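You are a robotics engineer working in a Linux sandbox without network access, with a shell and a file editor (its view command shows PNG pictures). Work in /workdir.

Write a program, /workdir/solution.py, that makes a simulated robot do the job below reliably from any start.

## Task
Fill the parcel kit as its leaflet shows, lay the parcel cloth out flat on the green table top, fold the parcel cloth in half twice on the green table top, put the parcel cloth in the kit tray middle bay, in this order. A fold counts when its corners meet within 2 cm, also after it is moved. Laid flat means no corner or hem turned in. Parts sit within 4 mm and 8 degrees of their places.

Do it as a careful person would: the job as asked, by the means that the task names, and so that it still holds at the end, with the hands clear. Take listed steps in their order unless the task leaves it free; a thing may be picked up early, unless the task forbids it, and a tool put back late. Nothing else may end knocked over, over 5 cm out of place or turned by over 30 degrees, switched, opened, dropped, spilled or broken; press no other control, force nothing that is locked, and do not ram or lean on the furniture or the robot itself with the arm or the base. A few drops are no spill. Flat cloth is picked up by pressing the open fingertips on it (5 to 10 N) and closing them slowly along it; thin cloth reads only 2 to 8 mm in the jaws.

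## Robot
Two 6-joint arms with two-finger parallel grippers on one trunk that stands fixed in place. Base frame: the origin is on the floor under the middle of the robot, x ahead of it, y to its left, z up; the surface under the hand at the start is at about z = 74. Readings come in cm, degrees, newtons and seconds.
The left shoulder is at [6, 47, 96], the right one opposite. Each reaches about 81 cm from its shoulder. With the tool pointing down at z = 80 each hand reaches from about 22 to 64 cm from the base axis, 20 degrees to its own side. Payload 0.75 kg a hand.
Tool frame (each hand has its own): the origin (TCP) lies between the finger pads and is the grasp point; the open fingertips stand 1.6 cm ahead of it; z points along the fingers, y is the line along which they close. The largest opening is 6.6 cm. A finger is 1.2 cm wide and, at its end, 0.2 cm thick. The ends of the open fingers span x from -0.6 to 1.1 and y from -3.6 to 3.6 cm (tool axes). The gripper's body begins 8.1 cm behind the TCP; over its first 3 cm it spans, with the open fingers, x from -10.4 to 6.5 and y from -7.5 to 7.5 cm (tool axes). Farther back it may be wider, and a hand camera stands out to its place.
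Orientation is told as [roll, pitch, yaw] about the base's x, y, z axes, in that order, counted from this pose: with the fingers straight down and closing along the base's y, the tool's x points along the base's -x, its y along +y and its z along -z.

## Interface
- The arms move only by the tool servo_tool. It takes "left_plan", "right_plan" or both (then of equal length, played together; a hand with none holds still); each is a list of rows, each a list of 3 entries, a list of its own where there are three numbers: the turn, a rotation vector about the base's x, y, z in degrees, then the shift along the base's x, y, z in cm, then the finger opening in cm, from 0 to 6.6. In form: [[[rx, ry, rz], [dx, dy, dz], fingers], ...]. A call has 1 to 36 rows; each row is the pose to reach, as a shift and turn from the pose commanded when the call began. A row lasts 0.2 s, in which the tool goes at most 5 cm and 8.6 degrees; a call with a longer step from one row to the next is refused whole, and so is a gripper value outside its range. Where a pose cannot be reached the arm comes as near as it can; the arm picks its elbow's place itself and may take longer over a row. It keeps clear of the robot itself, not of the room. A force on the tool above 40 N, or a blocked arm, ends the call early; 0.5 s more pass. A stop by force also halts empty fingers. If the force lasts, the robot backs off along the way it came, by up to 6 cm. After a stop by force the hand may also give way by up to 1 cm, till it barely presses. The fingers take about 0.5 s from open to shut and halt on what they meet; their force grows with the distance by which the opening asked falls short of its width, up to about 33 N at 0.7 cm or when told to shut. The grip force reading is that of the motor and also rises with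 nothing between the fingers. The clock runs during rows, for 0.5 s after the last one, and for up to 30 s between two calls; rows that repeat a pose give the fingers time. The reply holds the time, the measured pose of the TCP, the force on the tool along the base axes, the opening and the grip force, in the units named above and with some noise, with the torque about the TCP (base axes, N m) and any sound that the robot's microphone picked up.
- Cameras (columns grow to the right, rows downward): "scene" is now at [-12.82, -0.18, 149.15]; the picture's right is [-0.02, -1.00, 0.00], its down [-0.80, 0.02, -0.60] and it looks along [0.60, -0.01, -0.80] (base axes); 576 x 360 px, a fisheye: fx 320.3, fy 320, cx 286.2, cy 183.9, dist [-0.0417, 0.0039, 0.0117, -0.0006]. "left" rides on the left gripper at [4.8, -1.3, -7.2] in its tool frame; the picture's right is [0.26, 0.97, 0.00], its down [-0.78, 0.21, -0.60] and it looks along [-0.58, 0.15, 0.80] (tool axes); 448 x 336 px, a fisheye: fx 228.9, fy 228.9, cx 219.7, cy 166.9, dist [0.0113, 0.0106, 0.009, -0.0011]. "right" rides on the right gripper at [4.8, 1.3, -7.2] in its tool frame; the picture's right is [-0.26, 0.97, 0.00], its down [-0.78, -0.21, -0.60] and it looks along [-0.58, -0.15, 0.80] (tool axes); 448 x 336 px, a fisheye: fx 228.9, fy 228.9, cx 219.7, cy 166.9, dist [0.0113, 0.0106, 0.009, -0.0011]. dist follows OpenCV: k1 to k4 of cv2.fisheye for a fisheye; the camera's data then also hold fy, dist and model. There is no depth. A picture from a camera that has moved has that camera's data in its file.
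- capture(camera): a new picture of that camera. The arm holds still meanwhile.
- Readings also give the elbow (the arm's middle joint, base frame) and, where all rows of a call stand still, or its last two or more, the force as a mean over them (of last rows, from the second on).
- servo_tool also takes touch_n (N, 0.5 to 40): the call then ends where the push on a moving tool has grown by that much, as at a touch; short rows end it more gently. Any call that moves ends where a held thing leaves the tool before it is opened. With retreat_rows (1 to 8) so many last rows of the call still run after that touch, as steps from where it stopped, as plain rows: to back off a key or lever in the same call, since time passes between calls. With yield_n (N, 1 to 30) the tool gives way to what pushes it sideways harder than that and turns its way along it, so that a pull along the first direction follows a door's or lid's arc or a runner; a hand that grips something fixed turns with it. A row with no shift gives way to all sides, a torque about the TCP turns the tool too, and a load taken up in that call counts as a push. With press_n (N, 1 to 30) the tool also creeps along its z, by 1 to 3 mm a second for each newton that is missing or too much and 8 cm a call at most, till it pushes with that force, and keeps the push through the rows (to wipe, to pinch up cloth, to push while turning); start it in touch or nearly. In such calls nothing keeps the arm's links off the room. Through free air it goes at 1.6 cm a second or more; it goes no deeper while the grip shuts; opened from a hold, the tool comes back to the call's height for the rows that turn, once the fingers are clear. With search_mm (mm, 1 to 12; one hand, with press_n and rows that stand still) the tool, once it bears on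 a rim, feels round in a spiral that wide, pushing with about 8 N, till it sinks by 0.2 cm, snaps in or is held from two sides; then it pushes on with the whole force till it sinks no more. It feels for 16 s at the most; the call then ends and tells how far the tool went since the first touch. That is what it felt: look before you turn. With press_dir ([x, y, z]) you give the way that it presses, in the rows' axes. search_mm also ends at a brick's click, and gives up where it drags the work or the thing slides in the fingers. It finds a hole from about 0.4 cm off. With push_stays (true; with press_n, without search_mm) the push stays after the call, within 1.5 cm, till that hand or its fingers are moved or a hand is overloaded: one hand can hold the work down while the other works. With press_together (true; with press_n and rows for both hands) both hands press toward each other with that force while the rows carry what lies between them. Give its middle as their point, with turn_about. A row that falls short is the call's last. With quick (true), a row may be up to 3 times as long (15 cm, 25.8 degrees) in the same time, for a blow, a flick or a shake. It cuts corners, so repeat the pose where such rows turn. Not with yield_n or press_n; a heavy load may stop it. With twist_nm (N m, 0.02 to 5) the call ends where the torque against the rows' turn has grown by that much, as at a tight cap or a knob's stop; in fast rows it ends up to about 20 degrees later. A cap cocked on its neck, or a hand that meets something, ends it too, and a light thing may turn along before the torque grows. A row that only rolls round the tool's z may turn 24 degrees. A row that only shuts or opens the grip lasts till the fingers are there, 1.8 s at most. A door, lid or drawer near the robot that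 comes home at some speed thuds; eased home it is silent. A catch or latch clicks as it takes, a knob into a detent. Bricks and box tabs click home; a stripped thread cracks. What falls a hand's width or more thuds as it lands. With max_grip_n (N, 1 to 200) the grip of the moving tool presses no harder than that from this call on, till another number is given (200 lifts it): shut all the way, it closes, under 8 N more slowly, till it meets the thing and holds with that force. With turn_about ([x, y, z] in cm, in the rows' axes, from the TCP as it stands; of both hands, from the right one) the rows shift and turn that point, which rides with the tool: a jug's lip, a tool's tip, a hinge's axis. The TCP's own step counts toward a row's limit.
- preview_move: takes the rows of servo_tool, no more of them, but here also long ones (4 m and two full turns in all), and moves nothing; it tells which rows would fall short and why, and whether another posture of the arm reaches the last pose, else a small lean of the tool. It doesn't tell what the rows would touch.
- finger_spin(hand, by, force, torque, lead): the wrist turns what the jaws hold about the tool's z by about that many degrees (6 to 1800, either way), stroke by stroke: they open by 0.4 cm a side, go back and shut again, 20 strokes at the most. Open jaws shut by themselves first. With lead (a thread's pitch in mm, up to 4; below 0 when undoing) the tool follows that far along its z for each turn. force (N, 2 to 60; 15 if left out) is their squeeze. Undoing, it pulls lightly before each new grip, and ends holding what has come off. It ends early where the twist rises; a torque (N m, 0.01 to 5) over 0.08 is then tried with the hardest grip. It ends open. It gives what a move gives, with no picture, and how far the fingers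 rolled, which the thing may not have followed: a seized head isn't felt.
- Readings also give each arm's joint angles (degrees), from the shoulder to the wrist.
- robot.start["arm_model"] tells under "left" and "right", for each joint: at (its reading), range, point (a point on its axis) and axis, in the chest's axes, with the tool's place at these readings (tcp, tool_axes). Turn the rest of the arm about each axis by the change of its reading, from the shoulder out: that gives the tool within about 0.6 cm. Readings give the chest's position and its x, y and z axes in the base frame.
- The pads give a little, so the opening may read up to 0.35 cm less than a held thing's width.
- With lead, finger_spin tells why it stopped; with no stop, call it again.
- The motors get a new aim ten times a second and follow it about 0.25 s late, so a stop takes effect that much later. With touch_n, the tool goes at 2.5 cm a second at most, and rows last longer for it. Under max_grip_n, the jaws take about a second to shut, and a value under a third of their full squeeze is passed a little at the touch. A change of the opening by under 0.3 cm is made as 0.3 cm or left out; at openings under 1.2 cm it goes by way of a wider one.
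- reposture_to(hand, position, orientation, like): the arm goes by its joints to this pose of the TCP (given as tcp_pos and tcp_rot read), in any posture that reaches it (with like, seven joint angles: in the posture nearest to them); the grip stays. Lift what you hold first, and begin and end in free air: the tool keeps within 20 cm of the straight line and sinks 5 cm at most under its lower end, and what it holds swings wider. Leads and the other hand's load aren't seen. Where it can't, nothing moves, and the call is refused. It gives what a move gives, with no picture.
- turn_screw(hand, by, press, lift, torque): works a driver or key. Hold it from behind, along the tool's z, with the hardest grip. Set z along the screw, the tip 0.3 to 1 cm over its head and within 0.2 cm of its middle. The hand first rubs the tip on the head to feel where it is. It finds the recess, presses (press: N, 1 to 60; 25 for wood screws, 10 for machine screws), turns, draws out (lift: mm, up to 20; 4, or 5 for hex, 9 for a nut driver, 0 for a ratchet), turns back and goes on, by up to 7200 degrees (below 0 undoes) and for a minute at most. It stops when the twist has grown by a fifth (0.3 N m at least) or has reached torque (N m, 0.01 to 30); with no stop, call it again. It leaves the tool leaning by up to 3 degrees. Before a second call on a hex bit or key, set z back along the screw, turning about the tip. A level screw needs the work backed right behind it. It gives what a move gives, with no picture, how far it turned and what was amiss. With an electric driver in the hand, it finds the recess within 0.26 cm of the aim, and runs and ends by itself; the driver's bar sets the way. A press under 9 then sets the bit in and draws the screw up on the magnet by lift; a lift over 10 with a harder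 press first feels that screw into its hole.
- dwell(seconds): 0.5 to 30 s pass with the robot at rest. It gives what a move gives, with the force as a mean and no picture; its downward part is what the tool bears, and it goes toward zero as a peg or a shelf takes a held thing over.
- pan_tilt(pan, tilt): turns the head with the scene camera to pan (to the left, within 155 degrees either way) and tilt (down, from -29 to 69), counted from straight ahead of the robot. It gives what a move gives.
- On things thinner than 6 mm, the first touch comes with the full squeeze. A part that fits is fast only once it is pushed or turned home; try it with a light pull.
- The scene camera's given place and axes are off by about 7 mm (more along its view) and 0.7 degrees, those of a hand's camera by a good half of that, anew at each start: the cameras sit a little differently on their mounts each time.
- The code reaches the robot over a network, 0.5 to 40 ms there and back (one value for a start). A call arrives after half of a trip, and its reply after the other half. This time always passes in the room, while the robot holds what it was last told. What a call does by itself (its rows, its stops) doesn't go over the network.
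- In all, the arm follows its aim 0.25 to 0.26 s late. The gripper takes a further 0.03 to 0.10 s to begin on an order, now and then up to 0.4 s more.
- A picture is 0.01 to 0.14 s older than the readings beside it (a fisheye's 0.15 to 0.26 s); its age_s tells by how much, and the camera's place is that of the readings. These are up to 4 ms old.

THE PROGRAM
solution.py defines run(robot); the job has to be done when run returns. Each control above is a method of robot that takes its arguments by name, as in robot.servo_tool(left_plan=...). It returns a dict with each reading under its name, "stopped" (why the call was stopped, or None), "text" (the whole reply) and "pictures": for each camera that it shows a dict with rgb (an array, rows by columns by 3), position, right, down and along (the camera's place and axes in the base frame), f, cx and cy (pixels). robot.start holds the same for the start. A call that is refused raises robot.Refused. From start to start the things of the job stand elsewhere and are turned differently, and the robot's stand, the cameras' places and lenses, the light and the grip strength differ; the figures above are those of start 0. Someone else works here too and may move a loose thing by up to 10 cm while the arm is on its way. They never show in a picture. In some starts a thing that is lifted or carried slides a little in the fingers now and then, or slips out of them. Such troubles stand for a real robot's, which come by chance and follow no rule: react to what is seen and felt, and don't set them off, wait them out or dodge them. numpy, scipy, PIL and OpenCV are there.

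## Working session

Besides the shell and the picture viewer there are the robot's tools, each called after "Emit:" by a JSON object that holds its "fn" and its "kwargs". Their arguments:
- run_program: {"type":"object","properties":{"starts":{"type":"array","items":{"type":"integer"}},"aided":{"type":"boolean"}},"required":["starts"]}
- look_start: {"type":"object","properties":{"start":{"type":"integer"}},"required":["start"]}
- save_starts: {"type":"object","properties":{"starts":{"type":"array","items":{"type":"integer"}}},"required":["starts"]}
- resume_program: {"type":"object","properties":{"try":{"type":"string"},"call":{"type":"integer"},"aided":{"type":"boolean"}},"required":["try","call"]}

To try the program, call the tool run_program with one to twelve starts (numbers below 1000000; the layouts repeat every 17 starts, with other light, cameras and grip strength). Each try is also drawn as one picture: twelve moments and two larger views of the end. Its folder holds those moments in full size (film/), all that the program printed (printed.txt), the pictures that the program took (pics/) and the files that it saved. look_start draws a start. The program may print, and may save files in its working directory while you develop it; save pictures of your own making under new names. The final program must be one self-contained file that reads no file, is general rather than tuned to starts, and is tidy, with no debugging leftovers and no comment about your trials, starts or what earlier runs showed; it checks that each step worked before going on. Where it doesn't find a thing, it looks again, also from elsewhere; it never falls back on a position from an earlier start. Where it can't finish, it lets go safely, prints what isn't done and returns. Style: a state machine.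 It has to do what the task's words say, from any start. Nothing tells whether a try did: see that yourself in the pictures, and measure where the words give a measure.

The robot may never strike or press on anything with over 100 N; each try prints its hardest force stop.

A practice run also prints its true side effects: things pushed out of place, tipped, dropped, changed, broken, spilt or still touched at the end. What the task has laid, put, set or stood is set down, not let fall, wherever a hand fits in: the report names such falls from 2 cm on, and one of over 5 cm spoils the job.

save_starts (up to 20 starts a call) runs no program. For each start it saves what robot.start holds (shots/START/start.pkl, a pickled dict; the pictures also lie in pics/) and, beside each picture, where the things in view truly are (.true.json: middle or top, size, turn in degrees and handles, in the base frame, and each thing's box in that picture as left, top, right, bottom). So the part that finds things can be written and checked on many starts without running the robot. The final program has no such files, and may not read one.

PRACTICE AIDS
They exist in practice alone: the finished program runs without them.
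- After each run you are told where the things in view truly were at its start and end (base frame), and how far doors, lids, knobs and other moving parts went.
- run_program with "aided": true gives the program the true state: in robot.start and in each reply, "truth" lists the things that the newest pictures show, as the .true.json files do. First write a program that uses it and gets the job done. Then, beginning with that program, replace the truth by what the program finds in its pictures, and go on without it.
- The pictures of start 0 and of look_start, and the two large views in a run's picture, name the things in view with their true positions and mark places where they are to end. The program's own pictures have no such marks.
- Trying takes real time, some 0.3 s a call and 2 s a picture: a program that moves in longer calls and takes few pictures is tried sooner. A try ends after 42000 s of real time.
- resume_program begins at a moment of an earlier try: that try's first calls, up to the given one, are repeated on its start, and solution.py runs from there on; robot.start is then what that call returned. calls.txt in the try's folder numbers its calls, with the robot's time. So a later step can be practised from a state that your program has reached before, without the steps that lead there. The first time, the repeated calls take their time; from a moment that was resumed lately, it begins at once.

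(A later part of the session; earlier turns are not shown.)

```bash
cd /workdir && cat src/a_base.py src/d_rig.py
```

```text
"""Fills the parcel kit, then lays out, folds and stows the parcel cloth.

The job is a state machine (see Job.STATES). Lengths are cm, angles degrees,
poses 4 x 4 matrices in the base frame.
"""
import copy
import itertools
import sys; sys.path.insert(0, '/workdir/dev'); import dbg; from dbg import log, snap, keep  # DBG

import cv2
import numpy as np
from scipy.optimize import least_squares

TABLE = 74.0
X, Y, Z = np.eye(3)
DOWN = np.diag([-1.0, 1.0, -1.0])
OPEN = 6.6
TIP = 1.6
PAD = np.array([0.25, 0.0, TIP])
VERBOSE = False  # DBG


class Retry(Exception):
    """A step did not work; its state may be entered again."""


# ---------------------------------------------------------------- geometry

def rot(vector):
    return cv2.Rodrigues(np.radians(np.asarray(vector, float)))[0]


def rotvec(R):
    axis = np.array([R[2, 1] - R[1, 2], R[0, 2] - R[2, 0], R[1, 0] - R[0, 1]]) / 2
    sine, cosine = np.linalg.norm(axis), (np.trace(R) - 1) / 2
    if sine < 1e-6 and cosine < 0:
        return np.degrees(cv2.Rodrigues(np.ascontiguousarray(R))[0].ravel())
    return axis / max(sine, 1e-12) * np.degrees(np.arctan2(sine, cosine))


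def turn(axis, angle):
    """Rotation matrices about base axis 0, 1 or 2, for an angle or an array of angles."""
    a = np.radians(angle)
    i, j = (axis + 1) % 3, (axis + 2) % 3
    R = np.zeros(np.shape(a) + (3, 3))
    R[..., axis, axis] = 1
    R[..., i, i] = R[..., j, j] = np.cos(a)
    R[..., j, i] = np.sin(a)
    R[..., i, j] = -np.sin(a)
    return R


def pose(p=(0, 0, 0), R=np.eye(3)):
    p = np.asarray(p, float)
    T = np.zeros(np.broadcast_shapes(p.shape[:-1], R.shape[:-2]) + (4, 4))
    T[..., :3, :3], T[..., :3, 3], T[..., 3, 3] = R, p, 1
    return T


def inv(T):
    return np.linalg.inv(T)


def pos(T):
    return T[..., :3, 3]


def apply(T, points):
    return np.asarray(points) @ np.swapaxes(T[..., :3, :3], -1, -2) + (
        pos(T) if T.ndim == 2 else pos(T)[..., None, :])


def shifted(T, by):
    return pose(pos(T) + by, T[..., :3, :3])


def norm(v):
    return np.linalg.norm(v, axis=-1)


def unit(v):
    return v / (norm(v)[..., None] + 1e-12)


def heading(v):
    return np.degrees(np.arctan2(v[..., 1], v[..., 0]))


def wrap(angle, period=360):
    return (angle + period / 2) % period - period / 2


def on_table(xy, height=0.0):
    xy = np.asarray(xy, float)[..., :2]
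    return np.concatenate([xy, np.broadcast_to(TABLE + height, xy.shape[:-1])[..., None]], -1)


def tool(yaw, pitch=0.0, roll=0.0):
    """Tool orientation; a positive pitch raises the hand camera's side."""
    return turn(2, yaw) @ turn(1, pitch) @ turn(0, roll) @ DOWN


def swing(a, b):
    """The shortest rotation that takes direction a to direction b."""
    axis = np.cross(a, b)
    return rot(unit(axis) * np.degrees(np.arctan2(norm(axis), a @ b)))


def mesh(*axes):
    return np.stack(np.meshgrid(*axes, indexing="ij"), -1).reshape(-1, len(axes))


def around(centre, radius, step):
    span = np.arange(-round(radius / step), round(radius / step) + 1) * step
    offsets = mesh(span, span)
    return np.asarray(centre)[:2] + offsets[norm(offsets) <= radius + 1e-6]


# ---------------------------------------------------------------- one arm

def finger_points(opening, depths):
    """Corners and mid-sides of both wedge-shaped fingers at these tool z."""
    points = []
    for z in depths:
        back = TIP - z
        low, high = max(-0.6 - 0.33 * back, -3.0), min(1.1 + 0.35 * back, 3.5)
        thick = min(0.2 + 0.42 * back, 3.8)
        points.append(mesh(np.linspace(low, high, 3 + int(back / 2)), opening / 2 + np.array([0, thick]), [z]))
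    one = np.vstack(points)
    return one, one * [1, -1, 1]


def lowest_tip(poses, opening=0.0):
    return apply(poses, mesh((-0.6, 1.1), (-opening / 2, opening / 2), [TIP]))[..., 2].min(-1)


def backed(poses, distance):
    return poses @ pose(-distance * Z)


class Arm:
    """Kinematics, shape, calibration and servo state of one arm."""

    BODY = np.array([[x, y, -9.2, 2.4] for x in (-1.3, 1.3) for y in (-5.6, -2.8, 0, 2.8, 5.6)]
                    + [[-8.6, 0, -11.3, 3.0], [-5.0, 0, -12.0, 1.8], [5.2, 0, -7.9, 2.0]]
                    + [[0, 0, z, 4.0] for z in (-13.5, -17.0, -20.5)])

    def __init__(self, name, start):
        model = start["arm_model"][name]
        points, at = np.array(model["point"]), np.array(model["at"])
        self.name = name
        self.sign = np.sign(model["axis"][0][2])
        self.shoulder = points[1] + start["chest position"]
        upper = points[3] - points[1]
        self.lengths = norm(np.array([upper, points[5] - points[3], model["tcp"] - points[5]]))
        outward = upper @ turn(2, self.sign * at[0])[:, 0]
        self.crank = np.degrees(np.arctan2(outward, upper[2])) - at[1]
        self.low, self.high = np.array(model["range"])[[0, 1, 3, 4, 5, 6]].T + [[6], [-6]]
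        self.low[[0, 2, 3, 4]], self.high[[0, 2, 3]] = (-100, 21, -110, 14), (110, 160, 110)
        self.offsets = np.zeros(6)
        self.read(start)
        mount = inv(self.fk(self.q)) @ camera_pose(start["pictures"][name])
        self.mount = pose((4.83, 1.28 * np.sign(mount[1, 3]), -7.25), mount[:3, :3])
        self.command = pose(np.array(start[name + "_tcp_pos"]) + 0.9 * Z, DOWN)
        self.grip = OPEN
        self.load = self.held = self.taken = None
        self.leads = np.zeros(6)
        # Per joint: friction's dead band, sag per N m of weight, and what else it trails by just here.
        self.trail = np.array([[0.23, 0.43, 0.43, 0.14, 0.11, 0.38], [0, 0.14, 0.15, 0.9, 0.9, 0], [0] * 6])
        self.doubt = np.diag(np.r_[[0.3] * 6, 0.25 * self.trail[0], [0, 0.04, 0.04, 0.4, 0.4, 0.4], [0.1] * 6] ** 2)
        self.park = pose([24, 58 * np.sign(self.shoulder[1]), 106], tool(20 * np.sign(self.shoulder[1])))

    def read(self, reply):
        roll, pitch, yaw = reply[self.name + "_tcp_rot"]
        self.q = self.ik(pose(reply[self.name + "_tcp_pos"], tool(yaw, pitch, roll)))[0]
        self.width = reply[self.name + "_gripper_width"]
        self.force = np.array(reply[self.name + "_contact_force"])

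    @property
    def joints(self):
        return self.q + self.offsets

    @property
    def tcp(self):
        return self.fk(self.joints)

    def chain(self, q):
        """Elbow, wrist and tool pose."""
        yaw = turn(2, self.sign * q[..., 0])
        elbow = self.shoulder + self.lengths[0] * (yaw @ turn(1, q[..., 1] + self.crank))[..., 2]
        forearm = yaw @ turn(1, q[..., 1] + q[..., 2])
        wrist = elbow + self.lengths[1] * forearm[..., 2]
        R = forearm @ turn(2, self.sign * q[..., 3]) @ turn(1, q[..., 4]) @ turn(2, self.sign * q[..., 5])
        return elbow, wrist, pose(wrist + self.lengths[2] * R[..., 2], R)

    def fk(self, q):
        return self.chain(q)[2]

    def ik(self, T):
        """Joint angles, and how many degrees they keep from their limits (below 0: out of reach)."""
        upper, fore, hand = self.lengths
        wrist = pos(T) - hand * T[..., :3, 2] - self.shoulder
        cosine = (norm(wrist) ** 2 - upper ** 2 - fore ** 2) / (2 * upper * fore)
        bend = np.arccos(np.clip(cosine, -1, 1))
        lean = (np.arctan2(norm(wrist[..., :2]), wrist[..., 2])
                - np.arctan2(fore * np.sin(bend), upper + fore * np.cos(bend)))
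        yaw, lean, bend = heading(wrist), np.degrees(lean), np.degrees(bend)
        M = np.swapaxes(turn(2, yaw) @ turn(1, lean + bend), -1, -2) @ T[..., :3, :3]
        q = np.stack([self.sign * yaw, lean - self.crank, bend + self.crank,
                      self.sign * heading(M[..., :, 2]),
                      np.degrees(np.arccos(np.clip(M[..., 2, 2], -1, 1))),
                      self.sign * np.degrees(np.arctan2(M[..., 2, 1], -M[..., 2, 0]))], -1)
        return q, np.minimum(q - self.low, self.high - q).min(-1)

    def balls(self, T, opening):
        """Centres and radii of balls that cover the arm with its tool at T."""
        fingers = np.vstack(finger_points(opening, (TIP, 0.7, -0.3, -1.5, -3.0, -4.5, -6.0)))
        elbow, wrist, _ = self.chain(self.ik(T)[0])
        share = np.linspace(0, 1, 7)[:, None]
        links = [a[..., None, :] * (1 - share) + b[..., None, :] * share
                 for a, b in ((wrist, elbow), (elbow, (elbow + self.shoulder) / 2))]
        centres = np.concatenate([apply(T, np.vstack([fingers, self.BODY[:, :3]]))] + links, -2)
        return centres, np.r_[np.zeros(len(fingers)), self.BODY[:, 3], [4.0] * 14]

    def hand(self, T):
        """The balls that cover the open hand alone."""
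        centres, radii = self.balls(T, OPEN)
        return centres[:-14], radii[:-14]

    def line(self, A, B, step=3.0):
        """Joint angles along the straight way from A to B, with gentle ends."""
        spin = rotvec(B[:3, :3] @ A[:3, :3].T)
        shares = eased(max(norm(pos(B) - pos(A)) / step, norm(spin) / min(6.5, 4 * step)))
        return self.ik(np.array([pose(pos(A) + s * (pos(B) - pos(A)), rot(s * spin) @ A[:3, :3]) for s in shares]))[0]

    def sweep(self, a, b):
        """Joint angles along the straight way from joint angles a to b."""
        T = self.fk(np.linspace(a, b, 13))
        spins = [norm(rotvec(R)) for R in T[1:, :3, :3] @ T[:-1, :3, :3].swapaxes(1, 2)]
        rows = 12 * max(norm(np.diff(pos(T), axis=0)).max() / 3.8, max(spins) / 6.5)
        return a + eased(rows)[:, None] * (b - a)

    def weight(self, q):
        """The torque of the arm's weight on each joint."""
        elbow, wrist, T = self.chain(q)
        yaw = turn(2, self.sign * q[..., 0])
        forearm = yaw @ turn(1, q[..., 1] + q[..., 2])
        masses = (((self.shoulder + elbow) / 2, 0.8), ((elbow + wrist) / 2, 0.73), (wrist, 0.12),
                  (apply(T, [[-0.5, 0, -11]])[..., 0, :], 0.75))
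        joints = ((yaw[..., 1], self.shoulder, 0), (yaw[..., 1], elbow, 1), (self.sign * forearm[..., 2], wrist, 3),
                  ((forearm @ turn(2, self.sign * q[..., 3]))[..., 1], wrist, 3), (self.sign * T[..., :3, 2], wrist, 3))
        torques = [sum(-0.0981 * mass * np.cross(axis, centre - point)[..., 2] for centre, mass in masses[first:])
                   for axis, point, first in joints]
        return np.stack([0 * torques[0]] + torques, -1)

    def pressing(self, q, force):
        """The joint angles to aim at so that the tool, held up at q, presses straight down."""
        levers = np.degrees(self.fk(q + 0.01 * np.eye(6))[:, 2, 3] - self.fk(q)[2, 3])
        return q - force * levers * self.trail[1]

    def commands(self, path):
        """The poses to command for a path, leading each joint by what it trails."""
        moves = np.diff(np.vstack([self.joints, path]), axis=0)
        leads = np.sign(moves) * (np.abs(moves) > 0.012)
        for k in range(1, len(path)):
            if not moves[k].any():
                leads[k] = leads[k - 1]
        if np.abs(moves).sum(0).max() < 1:
            leads *= np.where(leads * self.leads < 0, 0.65, 1)
        self.leads = leads[-1]
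        share = np.exp(-np.abs(moves).sum(0).max() / 40)
        kept = np.r_[np.ones(18), [share] * 6]
        self.trail[2] *= share
        self.doubt = self.doubt * np.outer(kept, kept) + (1 - share ** 2) * np.diag(
            np.r_[np.zeros(6), 0.15 * self.trail[0], np.zeros(6), [0.11] * 6] ** 2)
        band, sag, rest = self.trail
        return self.fk(path - self.offsets + leads * band - sag * self.weight(path) - rest)

    def learn(self, moved):
        """Updates the supposed command and the trailing from where a free move came to rest."""
        q = self.ik(self.command)[0]
        slopes = [(self.ik(nudged(self.command, 0.01 * e))[0] - q) / 0.01 for e in np.eye(6)]
        factors = np.array([-np.sign(self.leads), self.weight(self.joints), np.ones(6)])
        H = np.hstack([np.array(slopes).T] + [np.diag(f) for f in factors])
        noise = np.diag(np.where((self.leads * moved > 0.03) & (np.abs(self.leads) == 1), 0.05, 1.5 * self.trail[0]) ** 2)
        miss = self.q - q - (factors * self.trail).sum(0)
        spread = H @ self.doubt @ H.T + noise
        log('learn', self.name, miss, 'band', self.trail[0], 'sag', self.trail[1], 'F', self.force) if VERBOSE else 0  # DBG
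        if miss @ inv(spread) @ miss > 60:
            log('learn: outlier', self.name, miss)  # DBG
            self.command = self.fk(q + miss)
            self.distrust()
            return
        gain = self.doubt @ H.T @ inv(spread)
        self.command = nudged(self.command, gain[:6] @ miss)
        self.trail += (gain[6:] @ miss).reshape(3, 6)
        self.trail[0] = np.clip(self.trail[0], 0.02, 1.0)
        self.doubt += np.diag([1e-5] * 6 + [1e-4] * 6 + [0] * 6 + [3e-4] * 6) - gain @ H @ self.doubt

    def resync(self):
        """After a stop the command is only known to be near the reading."""
        self.command = self.fk(self.q - self.trail[1] * self.weight(self.joints))
        self.distrust()

    def distrust(self):
        self.doubt[:6], self.doubt[:, :6] = 0, 0
        self.doubt[:6, :6] = np.diag([1.5] * 3 + [0.8] * 3) ** 2


def nudged(T, by):
    return pose(pos(T) + by[3:], T[:3, :3] @ rot(by[:3]))


def eased(rows):
    """Shares of a way that takes so many rows at full speed, slower at both ends."""
    steps = np.r_[0.45, np.ones(int(np.ceil(max(rows - 1.2, 0)))), 0.55, 0.2]
    return np.cumsum(steps) / steps.sum()


def camera_pose(picture):
    u, _, v = np.linalg.svd(np.array([picture["right"], picture["down"], picture["along"]], float).T)
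    return pose(picture["position"], u @ v)


# ---------------------------------------------------------------- the robot in its room

class Thing:
    """Something on the table or in a hand; T is None while its place is not known."""

    def __init__(self, shape, T=None):
        self.shape, self.T, self.placed = shape, T, False
        self.handled = 0

    def distance(self, points):
        return self.shape.distance(apply(inv(self.T), points))

    @property
    def middle(self):
        return apply(self.T, self.shape.length / 2 * Z) if isinstance(self.shape, Part) else pos(self.T)

    @property
    def top(self):
        return TABLE + (27 if self.shape is LEAFLET else 10)

    @property
    def standing(self):
        return self.T[2, 2] > 0.9


class Rig:
    """Moves the arms clear of what is known to stand about, and takes pictures."""

    def __init__(self, robot):
        self.robot = robot
        self.arms = self.left, self.right = [Arm(name, robot.start) for name in ("left", "right")]
        self.things = []
        self.calibration = self.reference = None

    def other(self, arm):
        return self.left if arm is self.right else self.right

    def call(self, name, **arguments):
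        try:
            reply = getattr(self.robot, name)(**arguments)
        except self.robot.Refused as refusal:
            raise Retry(f"{name} was refused: {refusal}")
        dbg.STATE['n'] += 1; dbg.STATE['t'] = reply.get('time', dbg.STATE['t']); dbg.STATE['truth'] = reply.get('truth') or dbg.STATE.get('truth')  # DBG
        if name == 'servo_tool' and reply['text'].split('time:')[0].strip(): log('TEXT', reply.get('stopped'), reply['text'].split('time:')[0][:300])  # DBG
        if "left_tcp_pos" in reply:
            for arm in self.arms:
                arm.read(reply)
                if reply.get("stopped"):
                    arm.resync()
        return reply

    # ------------------------------------------------------------ moving

    def follow(self, paths, free=True, **options):
        """Plays joint paths together; free says that nothing is meant to be touched."""
        count = max(len(path) for path in paths.values()) + 1
        paths = {arm: np.vstack([path] + [path[-1]] * (count - len(path))) for arm, path in paths.items()}
        plans = {arm: arm.commands(path) for arm, path in paths.items()}
        starts, done = {arm: arm.joints for arm in paths}, 0
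        while done < count:
            rows = {arm: self.rows(arm, poses[done:done + 36]) for arm, poses in plans.items()}
            length = min(len(r) for r in rows.values())
            reply = self.call("servo_tool", **{arm.name + "_plan": r[:length] for arm, r in rows.items()}, **options)
            if reply["stopped"]:
                return reply["stopped"]
            for arm, r in rows.items():
                spin, shift, _ = r[length - 1]
                arm.command = pose(pos(arm.command) + shift, rot(spin) @ arm.command[:3, :3])
            done += length
            if any(norm(pos(arm.command) - pos(arm.fk(arm.q))) > 5 for arm in paths):
                for arm in paths:
                    arm.resync()
                return "the arm fell short"
        for arm, path in paths.items():
            if free:
                arm.learn(path[-1] - (path[-4] if count > 3 else starts[arm]))
        return None

    @staticmethod
    def rows(arm, poses):
        """Servo rows to as many of these poses as one call can take."""
        rows, last = [], np.zeros(6)
        for T in poses:
            row = np.r_[rotvec(T[:3, :3] @ arm.command[:3, :3].T), pos(T) - pos(arm.command)]
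            excess = max(norm(row[:3] - last[:3]) / 8.4, norm(row[3:] - last[3:]) / 4.9)
            if excess > 1 and rows:
                break
            last = row / max(excess, 1)
            rows.append([last[:3].tolist(), last[3:].tolist(), float(arm.grip)])
        return rows

    def must(self, paths, **options):
        stopped = self.follow(paths, **options)
        if stopped:
            raise Retry(f"a move was stopped: {stopped}")

    def slide(self, arm, *poses, step=3.0, **options):
        """Moves the tool straight through these poses."""
        self.must({arm: self.way(arm, poses, step)}, **options)

    @staticmethod
    def way(arm, poses, step):
        path = np.vstack([arm.line(A, B, step) for A, B in zip([arm.tcp, *poses], poses)])
        if np.abs(np.diff(np.vstack([arm.joints, path]), axis=0)).max() > 40:
            raise Retry(f"the {arm.name} arm cannot go that way")
        return path

    def glide(self, stops, step=2.0, **options):
        """Moves the tools in step with each other, each straight through its list of poses."""
        stops = {arm: [arm.tcp, *poses] for arm, poses in stops.items()}
        legs = {arm: [(A, pos(B) - pos(A), rotvec(B[:3, :3] @ A[:3, :3].T)) for A, B in zip(poses, poses[1:])]
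                for arm, poses in stops.items()}
        rows = np.max([[max(norm(shift) / step, norm(spin) / 6, 1e-3) for _, shift, spin in own]
                       for own in legs.values()], 0)
        ends = np.r_[0, np.cumsum(rows)]
        moments = np.interp(eased(ends[-1]) * ends[-1], ends, np.arange(len(ends)))
        paths = {}
        for arm, own in legs.items():
            index = np.minimum(moments.astype(int), len(own) - 1)
            poses = [pose(pos(own[k][0]) + s * own[k][1], rot(s * own[k][2]) @ own[k][0][:3, :3])
                     for k, s in zip(index, moments - index)]
            paths[arm] = arm.ik(np.array(poses))[0]
            if np.abs(np.diff(np.vstack([arm.joints, paths[arm]]), axis=0)).max() > 40:
                raise Retry(f"the {arm.name} arm cannot go that way")
        self.must(paths, **options)

    def settle(self, arm, T, point=(0, 0, 0), within=0.06):
        """Corrects the last bit, until this point of the tool is over its place at T."""
        for _ in range(4):
            miss = apply(arm.tcp, point) - apply(T, point)
            log('settle', miss) if VERBOSE else 0  # DBG
            if norm(miss * (1, 1, 0.3)) < within:
                return
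            self.must({arm: arm.ik(T)[0][None]})

    def fingers(self, openings, force=200, step=OPEN):
        """Opens or shuts the fingers by so many cm a row; tells whether nothing stopped them."""
        for attempt in range(3):
            count = int(np.ceil(max(abs(opening - arm.width) for arm, opening in openings.items()) / step))
            plans = {}
            for arm, opening in openings.items():
                arm.grip = float(np.clip(opening, 0, OPEN))
                widths = np.r_[np.linspace(min(arm.width, OPEN), arm.grip, count + 1)[1:], arm.grip].clip(0)
                plans[arm.name + "_plan"] = [[[0, 0, 0], [0, 0, 0], width] for width in widths.tolist()]
            if not self.call("servo_tool", max_grip_n=force, **plans)["stopped"]:
                return attempt == 0
        raise Retry("the fingers keep being stopped")

    # ------------------------------------------------------------ keeping clear

    def clearance(self, arm, poses, opening=None, ignore=(), alone=False, loaded=False):
        """For each tool pose, the arm's least distance from the things, the stand and the other arm."""
        centres, radii = arm.balls(poses, max(arm.width, arm.grip) if opening is None else opening)
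        allowance = 2.0 * (radii == 0)
        if loaded and arm.load:
            skin = arm.load.shape.skin
            centres = np.concatenate([centres, apply(poses @ arm.held, skin)], -2)
            radii, allowance = (np.r_[values, np.zeros(len(skin))] for values in (radii, allowance))
        above = (centres[..., 2] - radii - TABLE + allowance).min(-1)
        gaps = box_distance(centres - np.mean(STAND, 0), (STAND[1] - STAND[0]) / 2)
        carried = [a.load for a in self.arms]
        for thing in self.things:
            if thing.T is not None and thing not in ignore and thing not in carried:
                near = centres[..., 2] - radii < thing.top + 4
                gaps[near] = np.minimum(gaps[near], thing.distance(centres[near]))
        least = np.minimum((gaps - radii).min(-1), above)
        other = self.other(arm)
        if not alone and norm(pos(other.tcp) - pos(other.park)) > 8:
            least = np.minimum(least, apart((centres, radii), other.balls(other.tcp, other.width)))
        return least

    def effort(self, arm, poses, starts, opening, ignore):
        """What it costs to bring the tool from starts to poses; infinite where it cannot."""
        (q, margin), (q_start, margin_start) = arm.ik(poses), arm.ik(starts)
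        margin = np.minimum(margin, margin_start)
        able = (margin > 1) & (np.abs(q - q_start).max(-1) < 60)
        gaps = np.full(len(poses), np.inf)
        for share in (0, 0.25, 1):
            if able.any():
                ways = shifted(poses[able], share * (pos(starts) - pos(poses))[able])
                gaps[able] = np.minimum(gaps[able], self.clearance(arm, ways, opening, ignore, alone=True))
                able &= gaps > 0.05
        return np.where(able, 1.2 * np.maximum(0, 1.8 - gaps) ** 2 + np.maximum(0, 1 - margin / 10)
                        + np.abs(q[:, 5] - arm.joints[5]) / 250, np.inf)

    def route(self, arm, goal, ignore=()):
        """A joint path to the goal that keeps clear of everything."""
        here, end = arm.tcp, arm.ik(goal)[0]
        ends = self.clearance(arm, np.array([here, goal]), ignore=ignore, loaded=True)

        def ways():
            yield arm.sweep(arm.joints, end)
            middles = [None] + [arm.ik(pose(arm.shoulder + turn(2, yaw) @ (out, 0, up), tool(yaw)))[0]
                                for out, up in ((28, 8), (22, 14)) for yaw in
                                heading(pos(np.array([here, goal])) - arm.shoulder)]
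            for middle, height in itertools.product(middles, (89, 94, 99, 104, 110)):
                A, B = (shifted(T, max(0, height - T[2, 3]) * Z) for T in (here, goal))
                stops, margins = arm.ik(np.array([A, B]))
                if margins.min() > -2:
                    stops = stops if middle is None else [stops[0], middle, stops[1]]
                    yield np.vstack([arm.line(here, A)] * int(A[2, 3] > here[2, 3])
                                    + [arm.sweep(a, b) for a, b in zip(stops, stops[1:])]
                                    + [arm.line(B, goal)] * int(B[2, 3] > goal[2, 3]))

        best = (-np.inf, None)
        for path in ways():
            fine = np.vstack([path, (path + np.vstack([arm.joints, path[:-1]])) / 2])
            poses = arm.fk(fine)
            wanted = np.minimum(3.0, np.min([gap + 0.12 * norm(pos(poses) - pos(T))
                                             for gap, T in zip(ends, (here, goal))], 0))
            spare = (self.clearance(arm, poses, ignore=ignore, loaded=True) - wanted).min()
            if spare > -0.3:
                return path
            best = max(best, (spare, path), key=lambda entry: entry[0])
        log('route: tight', best[0], ends, here, goal)  # DBG
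        if best[0] < -1.5:
            raise Retry(f"no free way for the {arm.name} arm")
        return best[1]

    def go(self, arm, goal, ignore=()):
        self.must({arm: self.route(arm, goal, ignore)})

    def go_all(self, goals):
        """Moves the arms to their goals, together where their ways keep apart."""
        if len(goals) == 2:
            try:
                paths = {arm: self.route(arm, goal) for arm, goal in goals.items()}
            except Retry:
                paths = None
            if paths:
                rows = np.arange(max(map(len, paths.values())))
                balls = [arm.balls(arm.fk(path[np.minimum(rows, len(path) - 1)]), OPEN) for arm, path in paths.items()]
                if apart(*balls).min() > 3:
                    return self.must(paths)
        for arm in sorted(goals, key=lambda a: -self.clearance(a, goals[a][None])[0]):
            self.go(arm, goals[arm])

    def rise(self, arm):
        """Lifts the tool out from among the things."""
        T = arm.tcp
        if T[2, 3] < 88:
            way = unit(Z - T[:3, 2]) * (90 - T[2, 3])
            self.follow({arm: self.way(arm, [shifted(T, way)], 2.0)})

    def park(self, *arms):
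        self.go_all({arm: arm.park for arm in arms if norm(pos(arm.tcp) - pos(arm.park)) > 3})

    # ------------------------------------------------------------ looking

    def picture(self, arm=None):
        """A view from this arm's camera, or from the head."""
        name = arm.name if arm else "scene"
        picture = self.call("capture", camera=name)["pictures"][name]
        if arm:
            view = View(picture, arm.tcp @ arm.mount, self.reference)
            view.arm, view.q = arm, arm.q
            view.hide_fingers(arm.tcp, arm.width)
        else:
            self.calibration = self.calibration or Calibration(self.arms, camera_pose(picture))
            view = View(picture, self.calibration.scene, self.reference)
            self.reference = view.reference
        for seen in self.arms:
            if seen is not arm:
                centres, radii = seen.balls(seen.tcp, seen.width)
                view.hide_balls(centres, np.maximum(radii, 0.5))
        return view

    def viewpoint(self, arm, target, distance, yaws=range(-165, 181, 15), pitches=(15, 0, 30, -15, -30, -45), rolls=(0,)):
        """A tool pose from which the camera has the target in the free part of its picture."""
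        angles = mesh(yaws, pitches, rolls)
        R = tool(*angles.T)
        poses = pose(target - R @ (distance * unit(np.array([-0.25, 0, 1])) + pos(arm.mount)), R)
        q, margin = arm.ik(poses)
        cost = (np.abs(q - arm.joints).max(1) / 90 + np.abs(angles[:, 1] - pitches[0]) / 30
                + 100 * (margin < 3) + 100 * (self.clearance(arm, poses, loaded=True) < 3))
        return poses[cost.argmin()] if cost.min() < 100 else None


def apart(one, two):
    """The least gap between two sets of balls."""
    (a, ra), (b, rb) = one, two
    square = (a * a).sum(-1)[..., None] + (b * b).sum(-1)[..., None, :] - 2 * a @ np.swapaxes(b, -1, -2)
    return (np.sqrt(np.maximum(square, 0)) - ra[:, None] - rb).min((-1, -2))
```

```bash
cd /workdir && for s in 0 3; do echo == $s; grep -v '^ *call\|^ *\[' runs/010_start$s/log.txt | sed -n '/STATE fold1/,$p' | cut -c1-330 | head -70; done
```

```text
== 0
== 3
```

```bash
cd /workdir && for s in 0 3; do echo == $s; awk '/fold1/{p=1} p' runs/010_start$s/log.txt | cut -c1-330 | grep -v '^ \+\[\|^$' | head -70; done
```

```text
== 0
[77 196] STATE fold1 CHECKPOINT 77 28.13 -10.55 195.90
[78 196] SHOT before1 ((19.10 27.70 74.80) (47.90 27.30 74.10) (47.50 -14.40 74.10) (18.50 -12.60 74.80)) open 0.98 top 75.30 d01 28.8 d32 29.1 d03 40.3 d12 41.7 w 6.53 6.57 tips
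[78 196] plan f1 3.38 ((P(46.07 25.51 75.60|x 44.1|z 0.000 0.000 -1.000) P(45.62 -12.27 75.69|x -54.6|z 0.120 -0.170 -0.978)) (P(21.51 25.73 76.31|x 46.4|z -0.393 0.105 -0.914) P(21.31 -10.68 76.15|x -58.3|z -0.568 -0.152 -0.809)))
[81 203] SHOT f1-above ((19.10 27.70 74.80) (47.90 27.30 74.10) (47.50 -14.40 74.10) (18.50 -12.60 74.80)) open 0.98 top 75.30 d01 28.8 d32 29.1 d03 40.3 d12 41.7 w 3.96 3.96 tips [46.3 25.8 81. ] [ 45.9 -12.8  81.4]
[84 208] pressed (([ 0.2  -0.06  0.21] [ 3.3 -1.4 12.7]) ([0.13 0.06 0.07] [2.7 2.5 8.3]))
[85 215] shut (([ 0.09 -0.35  0.25] [ 2.8 -1.9 12.7] 0.00) ([-0.08  0.37  0.06] [2.1 1.7 7.4] 0.30))
[86 217] RETRY a move was stopped: stopped in row 4 (left hand): the held thing left the tool; the commanded pose is now the measured one
[88 217] SHOT f1-missed ((20.20 28.20 74.60) (49.60 25.90 74.10) (47.30 -14.60 75.50) (18.70 -13.10 74.50)) open 0.95 top 76.20 d01 29.5 d32 28.7 d03 41.3 d12 40.6 w 0.00 0.20 tips [46.  25.7 75.3] [ 45.8 -12.8  75.4]
[92 222] pressed (([ 0.07 -0.07  0.25] [-0.1 -0.5 10.8]) ([ 0.1  -0.06  0.06] [-1.5 -0.8  9.5]))
[93 236] shut (([ 0.15 -0.23  0.25] [ 0.9 -0.8  9.4] 0.46) ([-0.03 -0.09  0.03] [-1.6 -0.9  8.9] 0.46))
[94 237] lifted (0.17 0.36)
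[96 237] SHOT f1-pinched ((20.30 28.10 74.70) (47.30 27.00 76.40) (47.20 -13.70 75.70) (19.80 -13.40 74.10)) open 0.89 top 76.70 d01 27.1 d32 27.5 d03 41.5 d12 40.7 w 0.17 0.36 tips [45.9 25.6 75.4] [ 46.  -12.4  75.7]
[98 240] SHOT f1-mid ((20.20 28.00 74.70) (35.00 27.10 84.60) (34.30 -13.30 83.30) (19.30 -13.20 74.30)) open 0.54 top 84.80 d01 17.8 d32 17.5 d03 41.2 d12 40.4 w 0.17 0.36 tips
[101 244] SHOT f1-over ((19.00 27.90 74.40) (22.80 27.30 75.50) (21.50 -12.70 74.20) (19.10 -13.20 74.10)) open 0.40 top 76.70 d01 4.0 d32 2.5 d03 41.1 d12 40.1 w 0.13 0.26 tips [21.1 26.1 74.8] [ 20.6 -11.2  74.8]
[105 248] SHOT f1-free ((19.50 27.70 74.80) (22.90 27.20 75.60) (22.60 -12.40 76.90) (19.50 -13.20 74.10)) open 0.41 top 77.30 d01 3.5 d32 4.3 d03 40.9 d12 39.6 w 2.97 3.04 tips [20.8 26.2 82. ] [ 20.4 -11.4  82.3]
[108 251] SHOT folded1 ((19.50 27.70 74.80) (22.90 27.20 75.60) (22.60 -12.40 76.90) (19.50 -13.20 74.10)) open 0.41 top 77.30 d01 3.5 d32 4.3 d03 40.9 d12 39.6 w 6.57 6.60 tips [31.9 24.1 93.7] [35.4 -8.4 93. ]
[109 251] SHOT folded1 ((19.50 27.70 74.80) (22.90 27.20 75.60) (22.60 -12.40 76.90) (19.50 -13.20 74.10)) open 0.41 top 77.30 d01 3.5 d32 4.3 d03 40.9 d12 39.6 w 6.57 6.60 tips
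[109 251] STATE fold2 CHECKPOINT 109 32.78 -8.82 251.00
[110 251] SHOT before2 ((19.50 27.70 74.80) (22.90 27.20 75.60) (22.60 -12.40 76.90) (19.50 -13.20 74.10)) open 0.41 top 77.30 d01 3.5 d32 4.3 d03 40.9 d12 39.6 w 6.57 6.60 tips
[110 251] plan f2 1.22 ((P(28.75 25.45 75.79|x -0.1|z -0.208 0.000 -0.978)) (P(28.50 -10.16 76.49|x -1.4|z -0.105 -0.393 -0.914)))
[112 258] SHOT f2-above ((19.50 27.70 74.80) (22.90 27.20 75.60) (22.60 -12.40 76.90) (19.50 -13.20 74.10)) open 0.41 top 77.30 d01 3.5 d32 4.3 d03 40.9 d12 39.6 w 2.97 6.60 tips [28.6 25.6 81. ]
[115 262] pressed (([ 0.08 -0.06  0.2 ] [ 1.6 -1.9 16. ]))
[116 269] shut (([0.16 0.11 0.2 ] [ 1.4  0.3 17.3] 0.49))
[117 271] RETRY a move was stopped: stopped in row 4 (left hand): the held thing left the tool; the commanded pose is now the measured one
[118 271] SHOT f2-missed ((19.50 28.40 74.60) (23.20 27.40 77.20) (22.70 -12.20 76.90) (19.60 -13.10 74.10)) open 0.42 top 77.30 d01 4.6 d32 4.3 d03 41.5 d12 39.6 w 0.00 6.60 tips [28.7 25.6 75.6]
[122 276] pressed (([ 0.07 -0.09  0.18] [ 0.7 -2.1 14.8]))
[123 283] shut (([0.15 0.01 0.17] [ 1.3  0.4 16.7] 0.63))
[124 285] lifted (0.40)
[125 285] SHOT f2-pinched ((22.90 29.60 74.10) (22.20 27.80 79.40) (23.20 -10.80 76.80) (19.90 -11.70 74.10)) open 0.39 top 79.40 d01 5.7 d32 4.4 d03 41.4 d12 38.7 w 0.40 6.60 tips [28.8 25.4 75.7]
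[127 288] SHOT f2-mid ((30.00 9.90 84.20) (23.40 13.50 85.80) (23.10 -10.80 76.90) (19.90 -11.70 74.10)) open 0.24 top 89.30 d01 7.7 d32 4.3 d03 25.9 d12 25.9 w 0.40 6.60 tips
[129 291] SHOT f2-late ((26.60 -2.90 76.50) (19.60 -5.70 80.00) (20.20 -10.20 78.20) (19.90 -11.70 74.10)) open 0.20 top 80.90 d01 8.4 d32 4.4 d03 11.3 d12 4.9 w 0.40 6.60 tips
[131 293] SHOT f2-over ((25.10 -5.20 74.70) (20.30 -10.30 79.40) (18.40 -11.70 76.70) (19.20 -12.20 74.10)) open 0.20 top 79.40 d01 8.4 d32 2.8 d03 9.1 d12 3.6 w 0.40 6.60 tips [ 28.8 -11.1  75.7]
[134 302] SHOT f2-free ((23.00 -8.80 79.10) (18.90 -15.10 74.10) (18.10 -11.90 76.10) (19.30 -12.20 74.10)) open 0.21 top 79.10 d01 9.0 d32 2.4 d03 7.1 d12 3.9 w 3.00 6.60 tips [ 28.6 -11.   82. ]
[137 307] SHOT folded2 ((23.00 -8.80 79.10) (18.90 -15.10 74.10) (18.10 -11.90 76.10) (19.30 -12.20 74.10)) open 0.21 top 79.10 d01 9.0 d32 2.4 d03 7.1 d12 3.9 w 6.60 6.60 tips [35.9 12.8 93.8] [ 30.  -20.8  92.8]
[138 307] SHOT folded2 ((23.00 -8.80 79.10) (18.90 -15.10 74.10) (18.10 -11.90 76.10) (19.30 -12.20 74.10)) open 0.21 top 79.10 d01 9.0 d32 2.4 d03 7.1 d12 3.9 w 6.60 6.60 tips
[138 307] STATE stow CHECKPOINT 138 36.66 -21.04 307.00
[139 307] SHOT before3 ((23.00 -8.80 79.10) (18.90 -15.10 74.10) (18.10 -11.90 76.10) (19.30 -12.20 74.10)) open 0.21 top 79.10 d01 9.0 d32 2.4 d03 7.1 d12 3.9 w 6.60 6.60 tips
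[139 307] plan st 1.87 ((P(28.52 4.40 75.79|x 179.9|z 0.208 -0.000 -0.978)) (P(25.05 -32.88 76.98|x -89.9|z -0.201 0.054 -0.978)))
[141 314] SHOT st-above ((23.00 -8.80 79.10) (18.90 -15.10 74.10) (18.10 -11.90 76.10) (19.30 -12.20 74.10)) open 0.21 top 79.10 d01 9.0 d32 2.4 d03 7.1 d12 3.9 w 6.60 3.60 tips [28.6  4.4 81.5]
[144 319] pressed (([-0.04  0.08  0.39] [-0.3 -0.6 10.8]))
[145 326] shut (([-0.03  0.23  0.4 ] [ 0.9  1.2 12. ] 0.43))
[146 328] lifted (0.40)
[147 328] SHOT st-pinched ((23.40 -8.40 79.20) (19.70 -14.50 74.10) (18.70 -11.40 76.20) (19.90 -11.70 74.10)) open 0.21 top 79.20 d01 8.8 d32 2.4 d03 7.0 d12 3.9 w 6.60 0.40 tips [28.4  4.  75.2]
[149 332] SHOT st-hang ((25.70 -13.30 82.80) (20.90 -12.10 80.90) (21.00 -5.50 83.50) (24.10 -8.10 84.60)) open 0.08 top 104.80 d01 5.3 d32 4.2 d03 5.8 d12 7.1 w 6.60 0.40 tips
[151 337] SHOT st-bay ((50.60 -37.70 74.60) (48.30 -41.40 74.10) (42.10 -38.60 74.90) (45.10 -36.50 76.20)) open 0.09 top 96.50 d01 4.4 d32 4.0 d03 5.9 d12 6.9 w 6.60 0.40 tips
[153 342] SHOT st-over ((45.90 -36.40 76.30) (46.50 -40.80 74.50) (41.20 -39.80 75.40) (41.30 -35.20 74.50)) open 0.25 top 77.80 d01 4.8 d32 4.7 d03 5.1 d12 5.5 w 6.60 0.40 tips [ 24.5 -33.1  75.3]
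[156 345] SHOT st-free ((46.10 -36.40 75.50) (46.50 -41.00 74.50) (41.30 -39.80 75.40) (41.40 -35.20 74.50)) open 0.26 top 77.90 d01 4.7 d32 4.7 d03 5.0 d12 5.4 w 6.60 3.00 tips [ 24.3 -33.2  82.2]
[158 347] SHOT stowed ((46.10 -36.40 75.50) (46.50 -41.00 74.50) (41.30 -39.80 75.40) (41.40 -35.20 74.50)) open 0.26 top 77.90 d01 4.7 d32 4.7 d03 5.0 d12 5.4 w 6.60 3.00 tips [ 32.3 -33.1  94.2]
[160 352] SHOT stowed ((46.10 -36.40 75.50) (46.50 -41.00 74.50) (41.30 -39.80 75.40) (41.40 -35.20 74.50)) open 0.26 top 77.90 d01 4.7 d32 4.7 d03 5.0 d12 5.4 w 6.60 3.00 tips
== 3
[90 240] STATE fold1 CHECKPOINT 90 28.32 -8.98 240.00
[91 240] SHOT before1 ((19.90 28.40 74.50) (48.30 27.70 74.10) (48.20 -13.80 74.10) (19.10 -11.60 74.10)) open 0.97 top 75.40 d01 28.4 d32 29.2 d03 40.0 d12 41.5 w 6.58 6.58 tips
[91 240] plan f1 1.52 ((P(47.37 26.10 75.60|x 88.7|z 0.000 0.000 -1.000) P(47.28 -12.05 75.60|x -94.2|z 0.000 0.000 -1.000)) (P(22.49 26.52 76.24|x 87.5|z -0.393 0.105 -0.914) P(21.72 -10.28 76.28|x -95.1|z -0.393 0.105 -0.914)))
[94 245] SHOT f1-above ((19.90 28.40 74.50) (48.30 27.70 74.10) (48.20 -13.80 74.10) (19.10 -11.60 74.10)) open 0.97 top 75.40 d01 28.4 d32 29.2 d03 40.0 d12 41.5 w 2.98 2.98 tips [47.4 26.5 80.9] [ 47.3 -12.3  81.3]
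[97 250] pressed (([ 0.12 -0.    0.26] [ 3.6 -1.1 12.6]) ([0.13 0.19 0.13] [5.7 4.  8.7]))
[98 254] shut (([-0.03 -0.12  0.25] [ 0.6 -1.  12.6] 0.00) ([-0.09  0.16  0.11] [1.4 0.9 9.4] 0.14))
[99 255] lifted (0.00 0.14)
[101 260] RETRY a pinch caught no cloth
[103 260] SHOT f1-missed ((21.60 28.90 74.40) (50.70 26.90 74.10) (48.80 -13.70 74.10) (20.10 -12.10 74.40)) open 0.98 top 75.10 d01 29.2 d32 28.7 d03 41.0 d12 40.6 w 3.00 3.05 tips [47.4 26.3 82.1] [ 47.2 -12.3  82.4]
[107 266] pressed (([ 0.03 -0.06  0.25] [ 4.  -1.5 12.8]) ([-0.01 -0.02  0.13] [-4.3 -3.3  9.6]))
[108 273] shut (([-0.06 -0.03  0.26] [ 2.5 -1.  12.4] 0.41) ([-0.08  0.12  0.1 ] [ 0.   1.5 10.5] 0.38))
[109 275] lifted (0.26 0.24)
[111 275] SHOT f1-pinched ((23.60 29.60 74.40) (49.10 25.70 74.10) (47.20 -13.40 75.40) (21.00 -11.70 74.30)) open 0.91 top 77.30 d01 25.8 d32 26.3 d03 41.4 d12 39.2 w 0.26 0.24 tips [47.3 26.3 75.3] [ 47.2 -12.3  75.4]
[113 278] SHOT f1-mid ((23.20 29.60 74.40) (35.50 26.30 81.40) (34.20 -12.40 83.90) (21.10 -11.60 74.30)) open 0.55 top 85.70 d01 14.5 d32 16.3 d03 41.2 d12 38.8 w 0.26 0.24 tips
[116 281] SHOT f1-over ((22.00 29.80 74.10) (24.00 26.40 74.40) (21.00 -11.40 74.60) (20.90 -11.40 74.10)) open 0.43 top 76.80 d01 4.0 d32 0.5 d03 41.2 d12 37.9 w 0.26 0.24 tips [21.9 26.8 74.8] [ 21.1 -10.4  74.7]
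[120 286] SHOT f1-free ((22.90 29.90 74.10) (23.40 27.20 76.30) (22.60 -12.10 75.10) (21.40 -11.50 74.10)) open 0.46 top 76.30 d01 3.5 d32 1.7 d03 41.4 d12 39.3 w 3.02 3.05 tips [21.9 26.7 82.1] [ 20.9 -10.3  82. ]
[123 288] SHOT folded1 ((22.90 29.90 74.10) (23.40 27.20 76.30) (22.60 -12.10 75.10) (21.40 -11.50 74.10)) open 0.46 top 76.30 d01 3.5 d32 1.7 d03 41.4 d12 39.3 w 6.60 6.60 tips [29.4 25.7 93.5] [ 29.4 -10.2  93.2]
[124 288] SHOT folded1 ((22.90 29.90 74.10) (23.40 27.20 76.30) (22.60 -12.10 75.10) (21.40 -11.50 74.10)) open 0.46 top 76.30 d01 3.5 d32 1.7 d03 41.4 d12 39.3 w 6.60 6.60 tips
[124 288] STATE fold2 CHECKPOINT 124 29.33 -10.34 288.10
[125 288] SHOT before2 ((22.90 29.90 74.10) (23.40 27.20 76.30) (22.60 -12.10 75.10) (21.40 -11.50 74.10)) open 0.46 top 76.30 d01 3.5 d32 1.7 d03 41.4 d12 39.3 w 6.60 6.60 tips
[125 288] plan f2 1.06 ((P(30.32 26.31 75.60|x -1.7|z 0.000 0.000 -1.000)) (P(29.44 -9.40 76.49|x -2.8|z -0.105 -0.393 -0.914)))
[127 294] SHOT f2-above ((22.90 29.90 74.10) (23.40 27.20 76.30) (22.60 -12.10 75.10) (21.40 -11.50 74.10)) open 0.46 top 76.30 d01 3.5 d32 1.7 d03 41.4 d12 39.3 w 3.00 6.60 tips [30.6 26.4 80.9]
[130 299] pressed (([ 0.08 -0.02  0.28] [ 0.9 -1.  16.9]))
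[131 306] shut (([0.11 0.12 0.27] [-1.   2.4 18.4] 0.07))
[132 308] RETRY a move was stopped: stopped in row 4 (left hand): the held thing left the tool; the commanded pose is now the measured one
[133 308] SHOT f2-missed ((22.70 29.90 74.10) (22.40 27.00 76.50) (22.60 -12.10 75.10) (21.40 -11.50 74.10)) open 0.46 top 76.50 d01 3.8 d32 1.7 d03 41.4 d12 39.1 w 0.00 6.60 tips [30.6 26.3 75.4]
[137 314] pressed (([ 0.1  -0.07  0.26] [-1.9  3.2 16.3]))
[138 321] shut (([ 0.11 -0.08  0.27] [-0.5  1.1 15.2] 0.55))
[139 322] lifted (0.22)
[140 322] SHOT f2-pinched ((23.20 31.10 74.10) (23.00 28.20 77.00) (23.10 -11.10 74.90) (21.60 -10.50 74.10)) open 0.45 top 77.00 d01 4.1 d32 1.8 d03 41.6 d12 39.4 w 0.22 6.60 tips [30.6 26.4 75.5]
[142 326] SHOT f2-mid ((32.80 12.30 75.70) (31.50 15.40 82.00) (23.10 -11.00 74.90) (21.60 -10.40 74.10)) open 0.28 top 89.10 d01 7.1 d32 1.8 d03 25.4 d12 28.7 w 0.22 6.60 tips
[144 329] SHOT f2-late ((31.40 3.60 74.90) (30.30 -0.40 78.30) (23.00 -11.00 75.10) (21.60 -10.40 74.10)) open 0.22 top 81.10 d01 5.4 d32 1.8 d03 17.2 d12 13.3 w 0.22 6.60 tips
[146 331] SHOT f2-over ((30.60 2.30 75.00) (30.50 -5.20 77.60) (22.90 -11.40 74.90) (21.50 -10.80 74.10)) open 0.21 top 77.60 d01 7.9 d32 1.7 d03 16.1 d12 10.2 w 0.22 6.60 tips [ 29.7 -10.3  75.5]
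[149 336] SHOT f2-free ((29.40 3.00 74.90) (29.80 -4.20 77.10) (22.90 -11.30 75.00) (21.50 -10.70 74.10)) open 0.21 top 77.60 d01 7.5 d32 1.8 d03 15.9 d12 10.2 w 3.00 6.60 tips [ 29.4 -10.1  81.9]
[152 341] SHOT folded2 ((29.40 3.00 74.90) (29.80 -4.20 77.10) (22.90 -11.30 75.00) (21.50 -10.70 74.10)) open 0.21 top 77.60 d01 7.5 d32 1.8 d03 15.9 d12 10.2 w 6.60 6.60 tips [37.7 13.3 94. ] [ 31.1 -19.7  92.9]
[153 341] SHOT folded2 ((29.40 3.00 74.90) (29.80 -4.20 77.10) (22.90 -11.30 75.00) (21.50 -10.70 74.10)) open 0.21 top 77.60 d01 7.5 d32 1.8 d03 15.9 d12 10.2 w 6.60 6.60 tips
[153 341] STATE stow CHECKPOINT 153 37.94 -19.95 340.80
[154 341] SHOT before3 ((29.40 3.00 74.90) (29.80 -4.20 77.10) (22.90 -11.30 75.00) (21.50 -10.70 74.10)) open 0.21 top 77.60 d01 7.5 d32 1.8 d03 15.9 d12 10.2 w 6.60 6.60 tips
[154 341] plan st 3.07 ((P(29.91 6.35 75.79|x 178.3|z 0.208 -0.006 -0.978)) (P(24.80 -47.68 76.95|x -90.3|z -0.201 -0.054 -0.978)))
[156 347] SHOT st-above ((29.40 3.00 74.90) (29.80 -4.20 77.10) (22.90 -11.30 75.00) (21.50 -10.70 74.10)) open 0.21 top 77.60 d01 7.5 d32 1.8 d03 15.9 d12 10.2 w 6.60 3.60 tips [30.   6.3 81.5]
[159 352] pressed (([0.06 0.06 0.18] [ 0.4 -0.2  8.2]))
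[160 354] shut (([ 0.09 -0.01  0.2 ] [-1.3 -6.5  9.9] 0.72))
[161 356] lifted (0.36)
[162 356] SHOT st-pinched ((29.20 4.00 74.60) (30.00 -3.30 77.10) (23.20 -10.30 74.90) (21.60 -9.70 74.10)) open 0.20 top 77.50 d01 7.8 d32 1.9 d03 15.7 d12 10.1 w 6.60 0.36 tips [29.9  6.2 75.1]
[164 361] SHOT st-hang ((26.30 -10.80 82.40) (23.40 -8.40 81.60) (24.70 -8.30 84.50) (24.20 -5.90 85.00)) open 0.06 top 105.40 d01 3.8 d32 2.5 d03 5.9 d12 3.2 w 6.60 0.36 tips
[166 367] SHOT st-bay ((48.50 -52.70 76.80) (46.10 -56.10 77.10) (43.00 -54.80 76.20) (40.60 -54.10 77.10)) open 0.07 top 96.20 d01 4.1 d32 2.7 d03 7.9 d12 3.4 w 6.60 0.36 tips
[168 372] SHOT st-over ((44.80 -53.40 76.00) (43.30 -56.70 74.50) (39.40 -55.30 75.50) (38.60 -52.70 74.50)) open 0.26 top 77.10 d01 3.9 d32 2.9 d03 6.4 d12 4.3 w 6.60 0.38 tips [ 24.6 -47.9  75.4]
[171 380] SHOT st-free ((44.80 -53.40 75.90) (43.30 -56.70 74.50) (39.50 -55.30 75.50) (38.60 -52.70 74.50)) open 0.26 top 77.70 d01 3.9 d32 2.9 d03 6.4 d12 4.2 w 6.60 3.00 tips [ 24.4 -48.   82.4]
[173 382] SHOT stowed ((44.80 -53.40 75.90) (43.30 -56.70 74.50) (39.50 -55.30 75.50) (38.60 -52.70 74.50)) open 0.26 top 77.70 d01 3.9 d32 2.9 d03 6.4 d12 4.2 w 6.60 3.00 tips [ 32.3 -48.   94.5]
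[175 386] SHOT stowed ((44.80 -53.40 75.90) (43.30 -56.70 74.50) (39.50 -55.30 75.50) (38.60 -52.70 74.50)) open 0.26 top 77.70 d01 3.9 d32 2.9 d03 6.4 d12 4.2 w 6.60 3.00 tips
```

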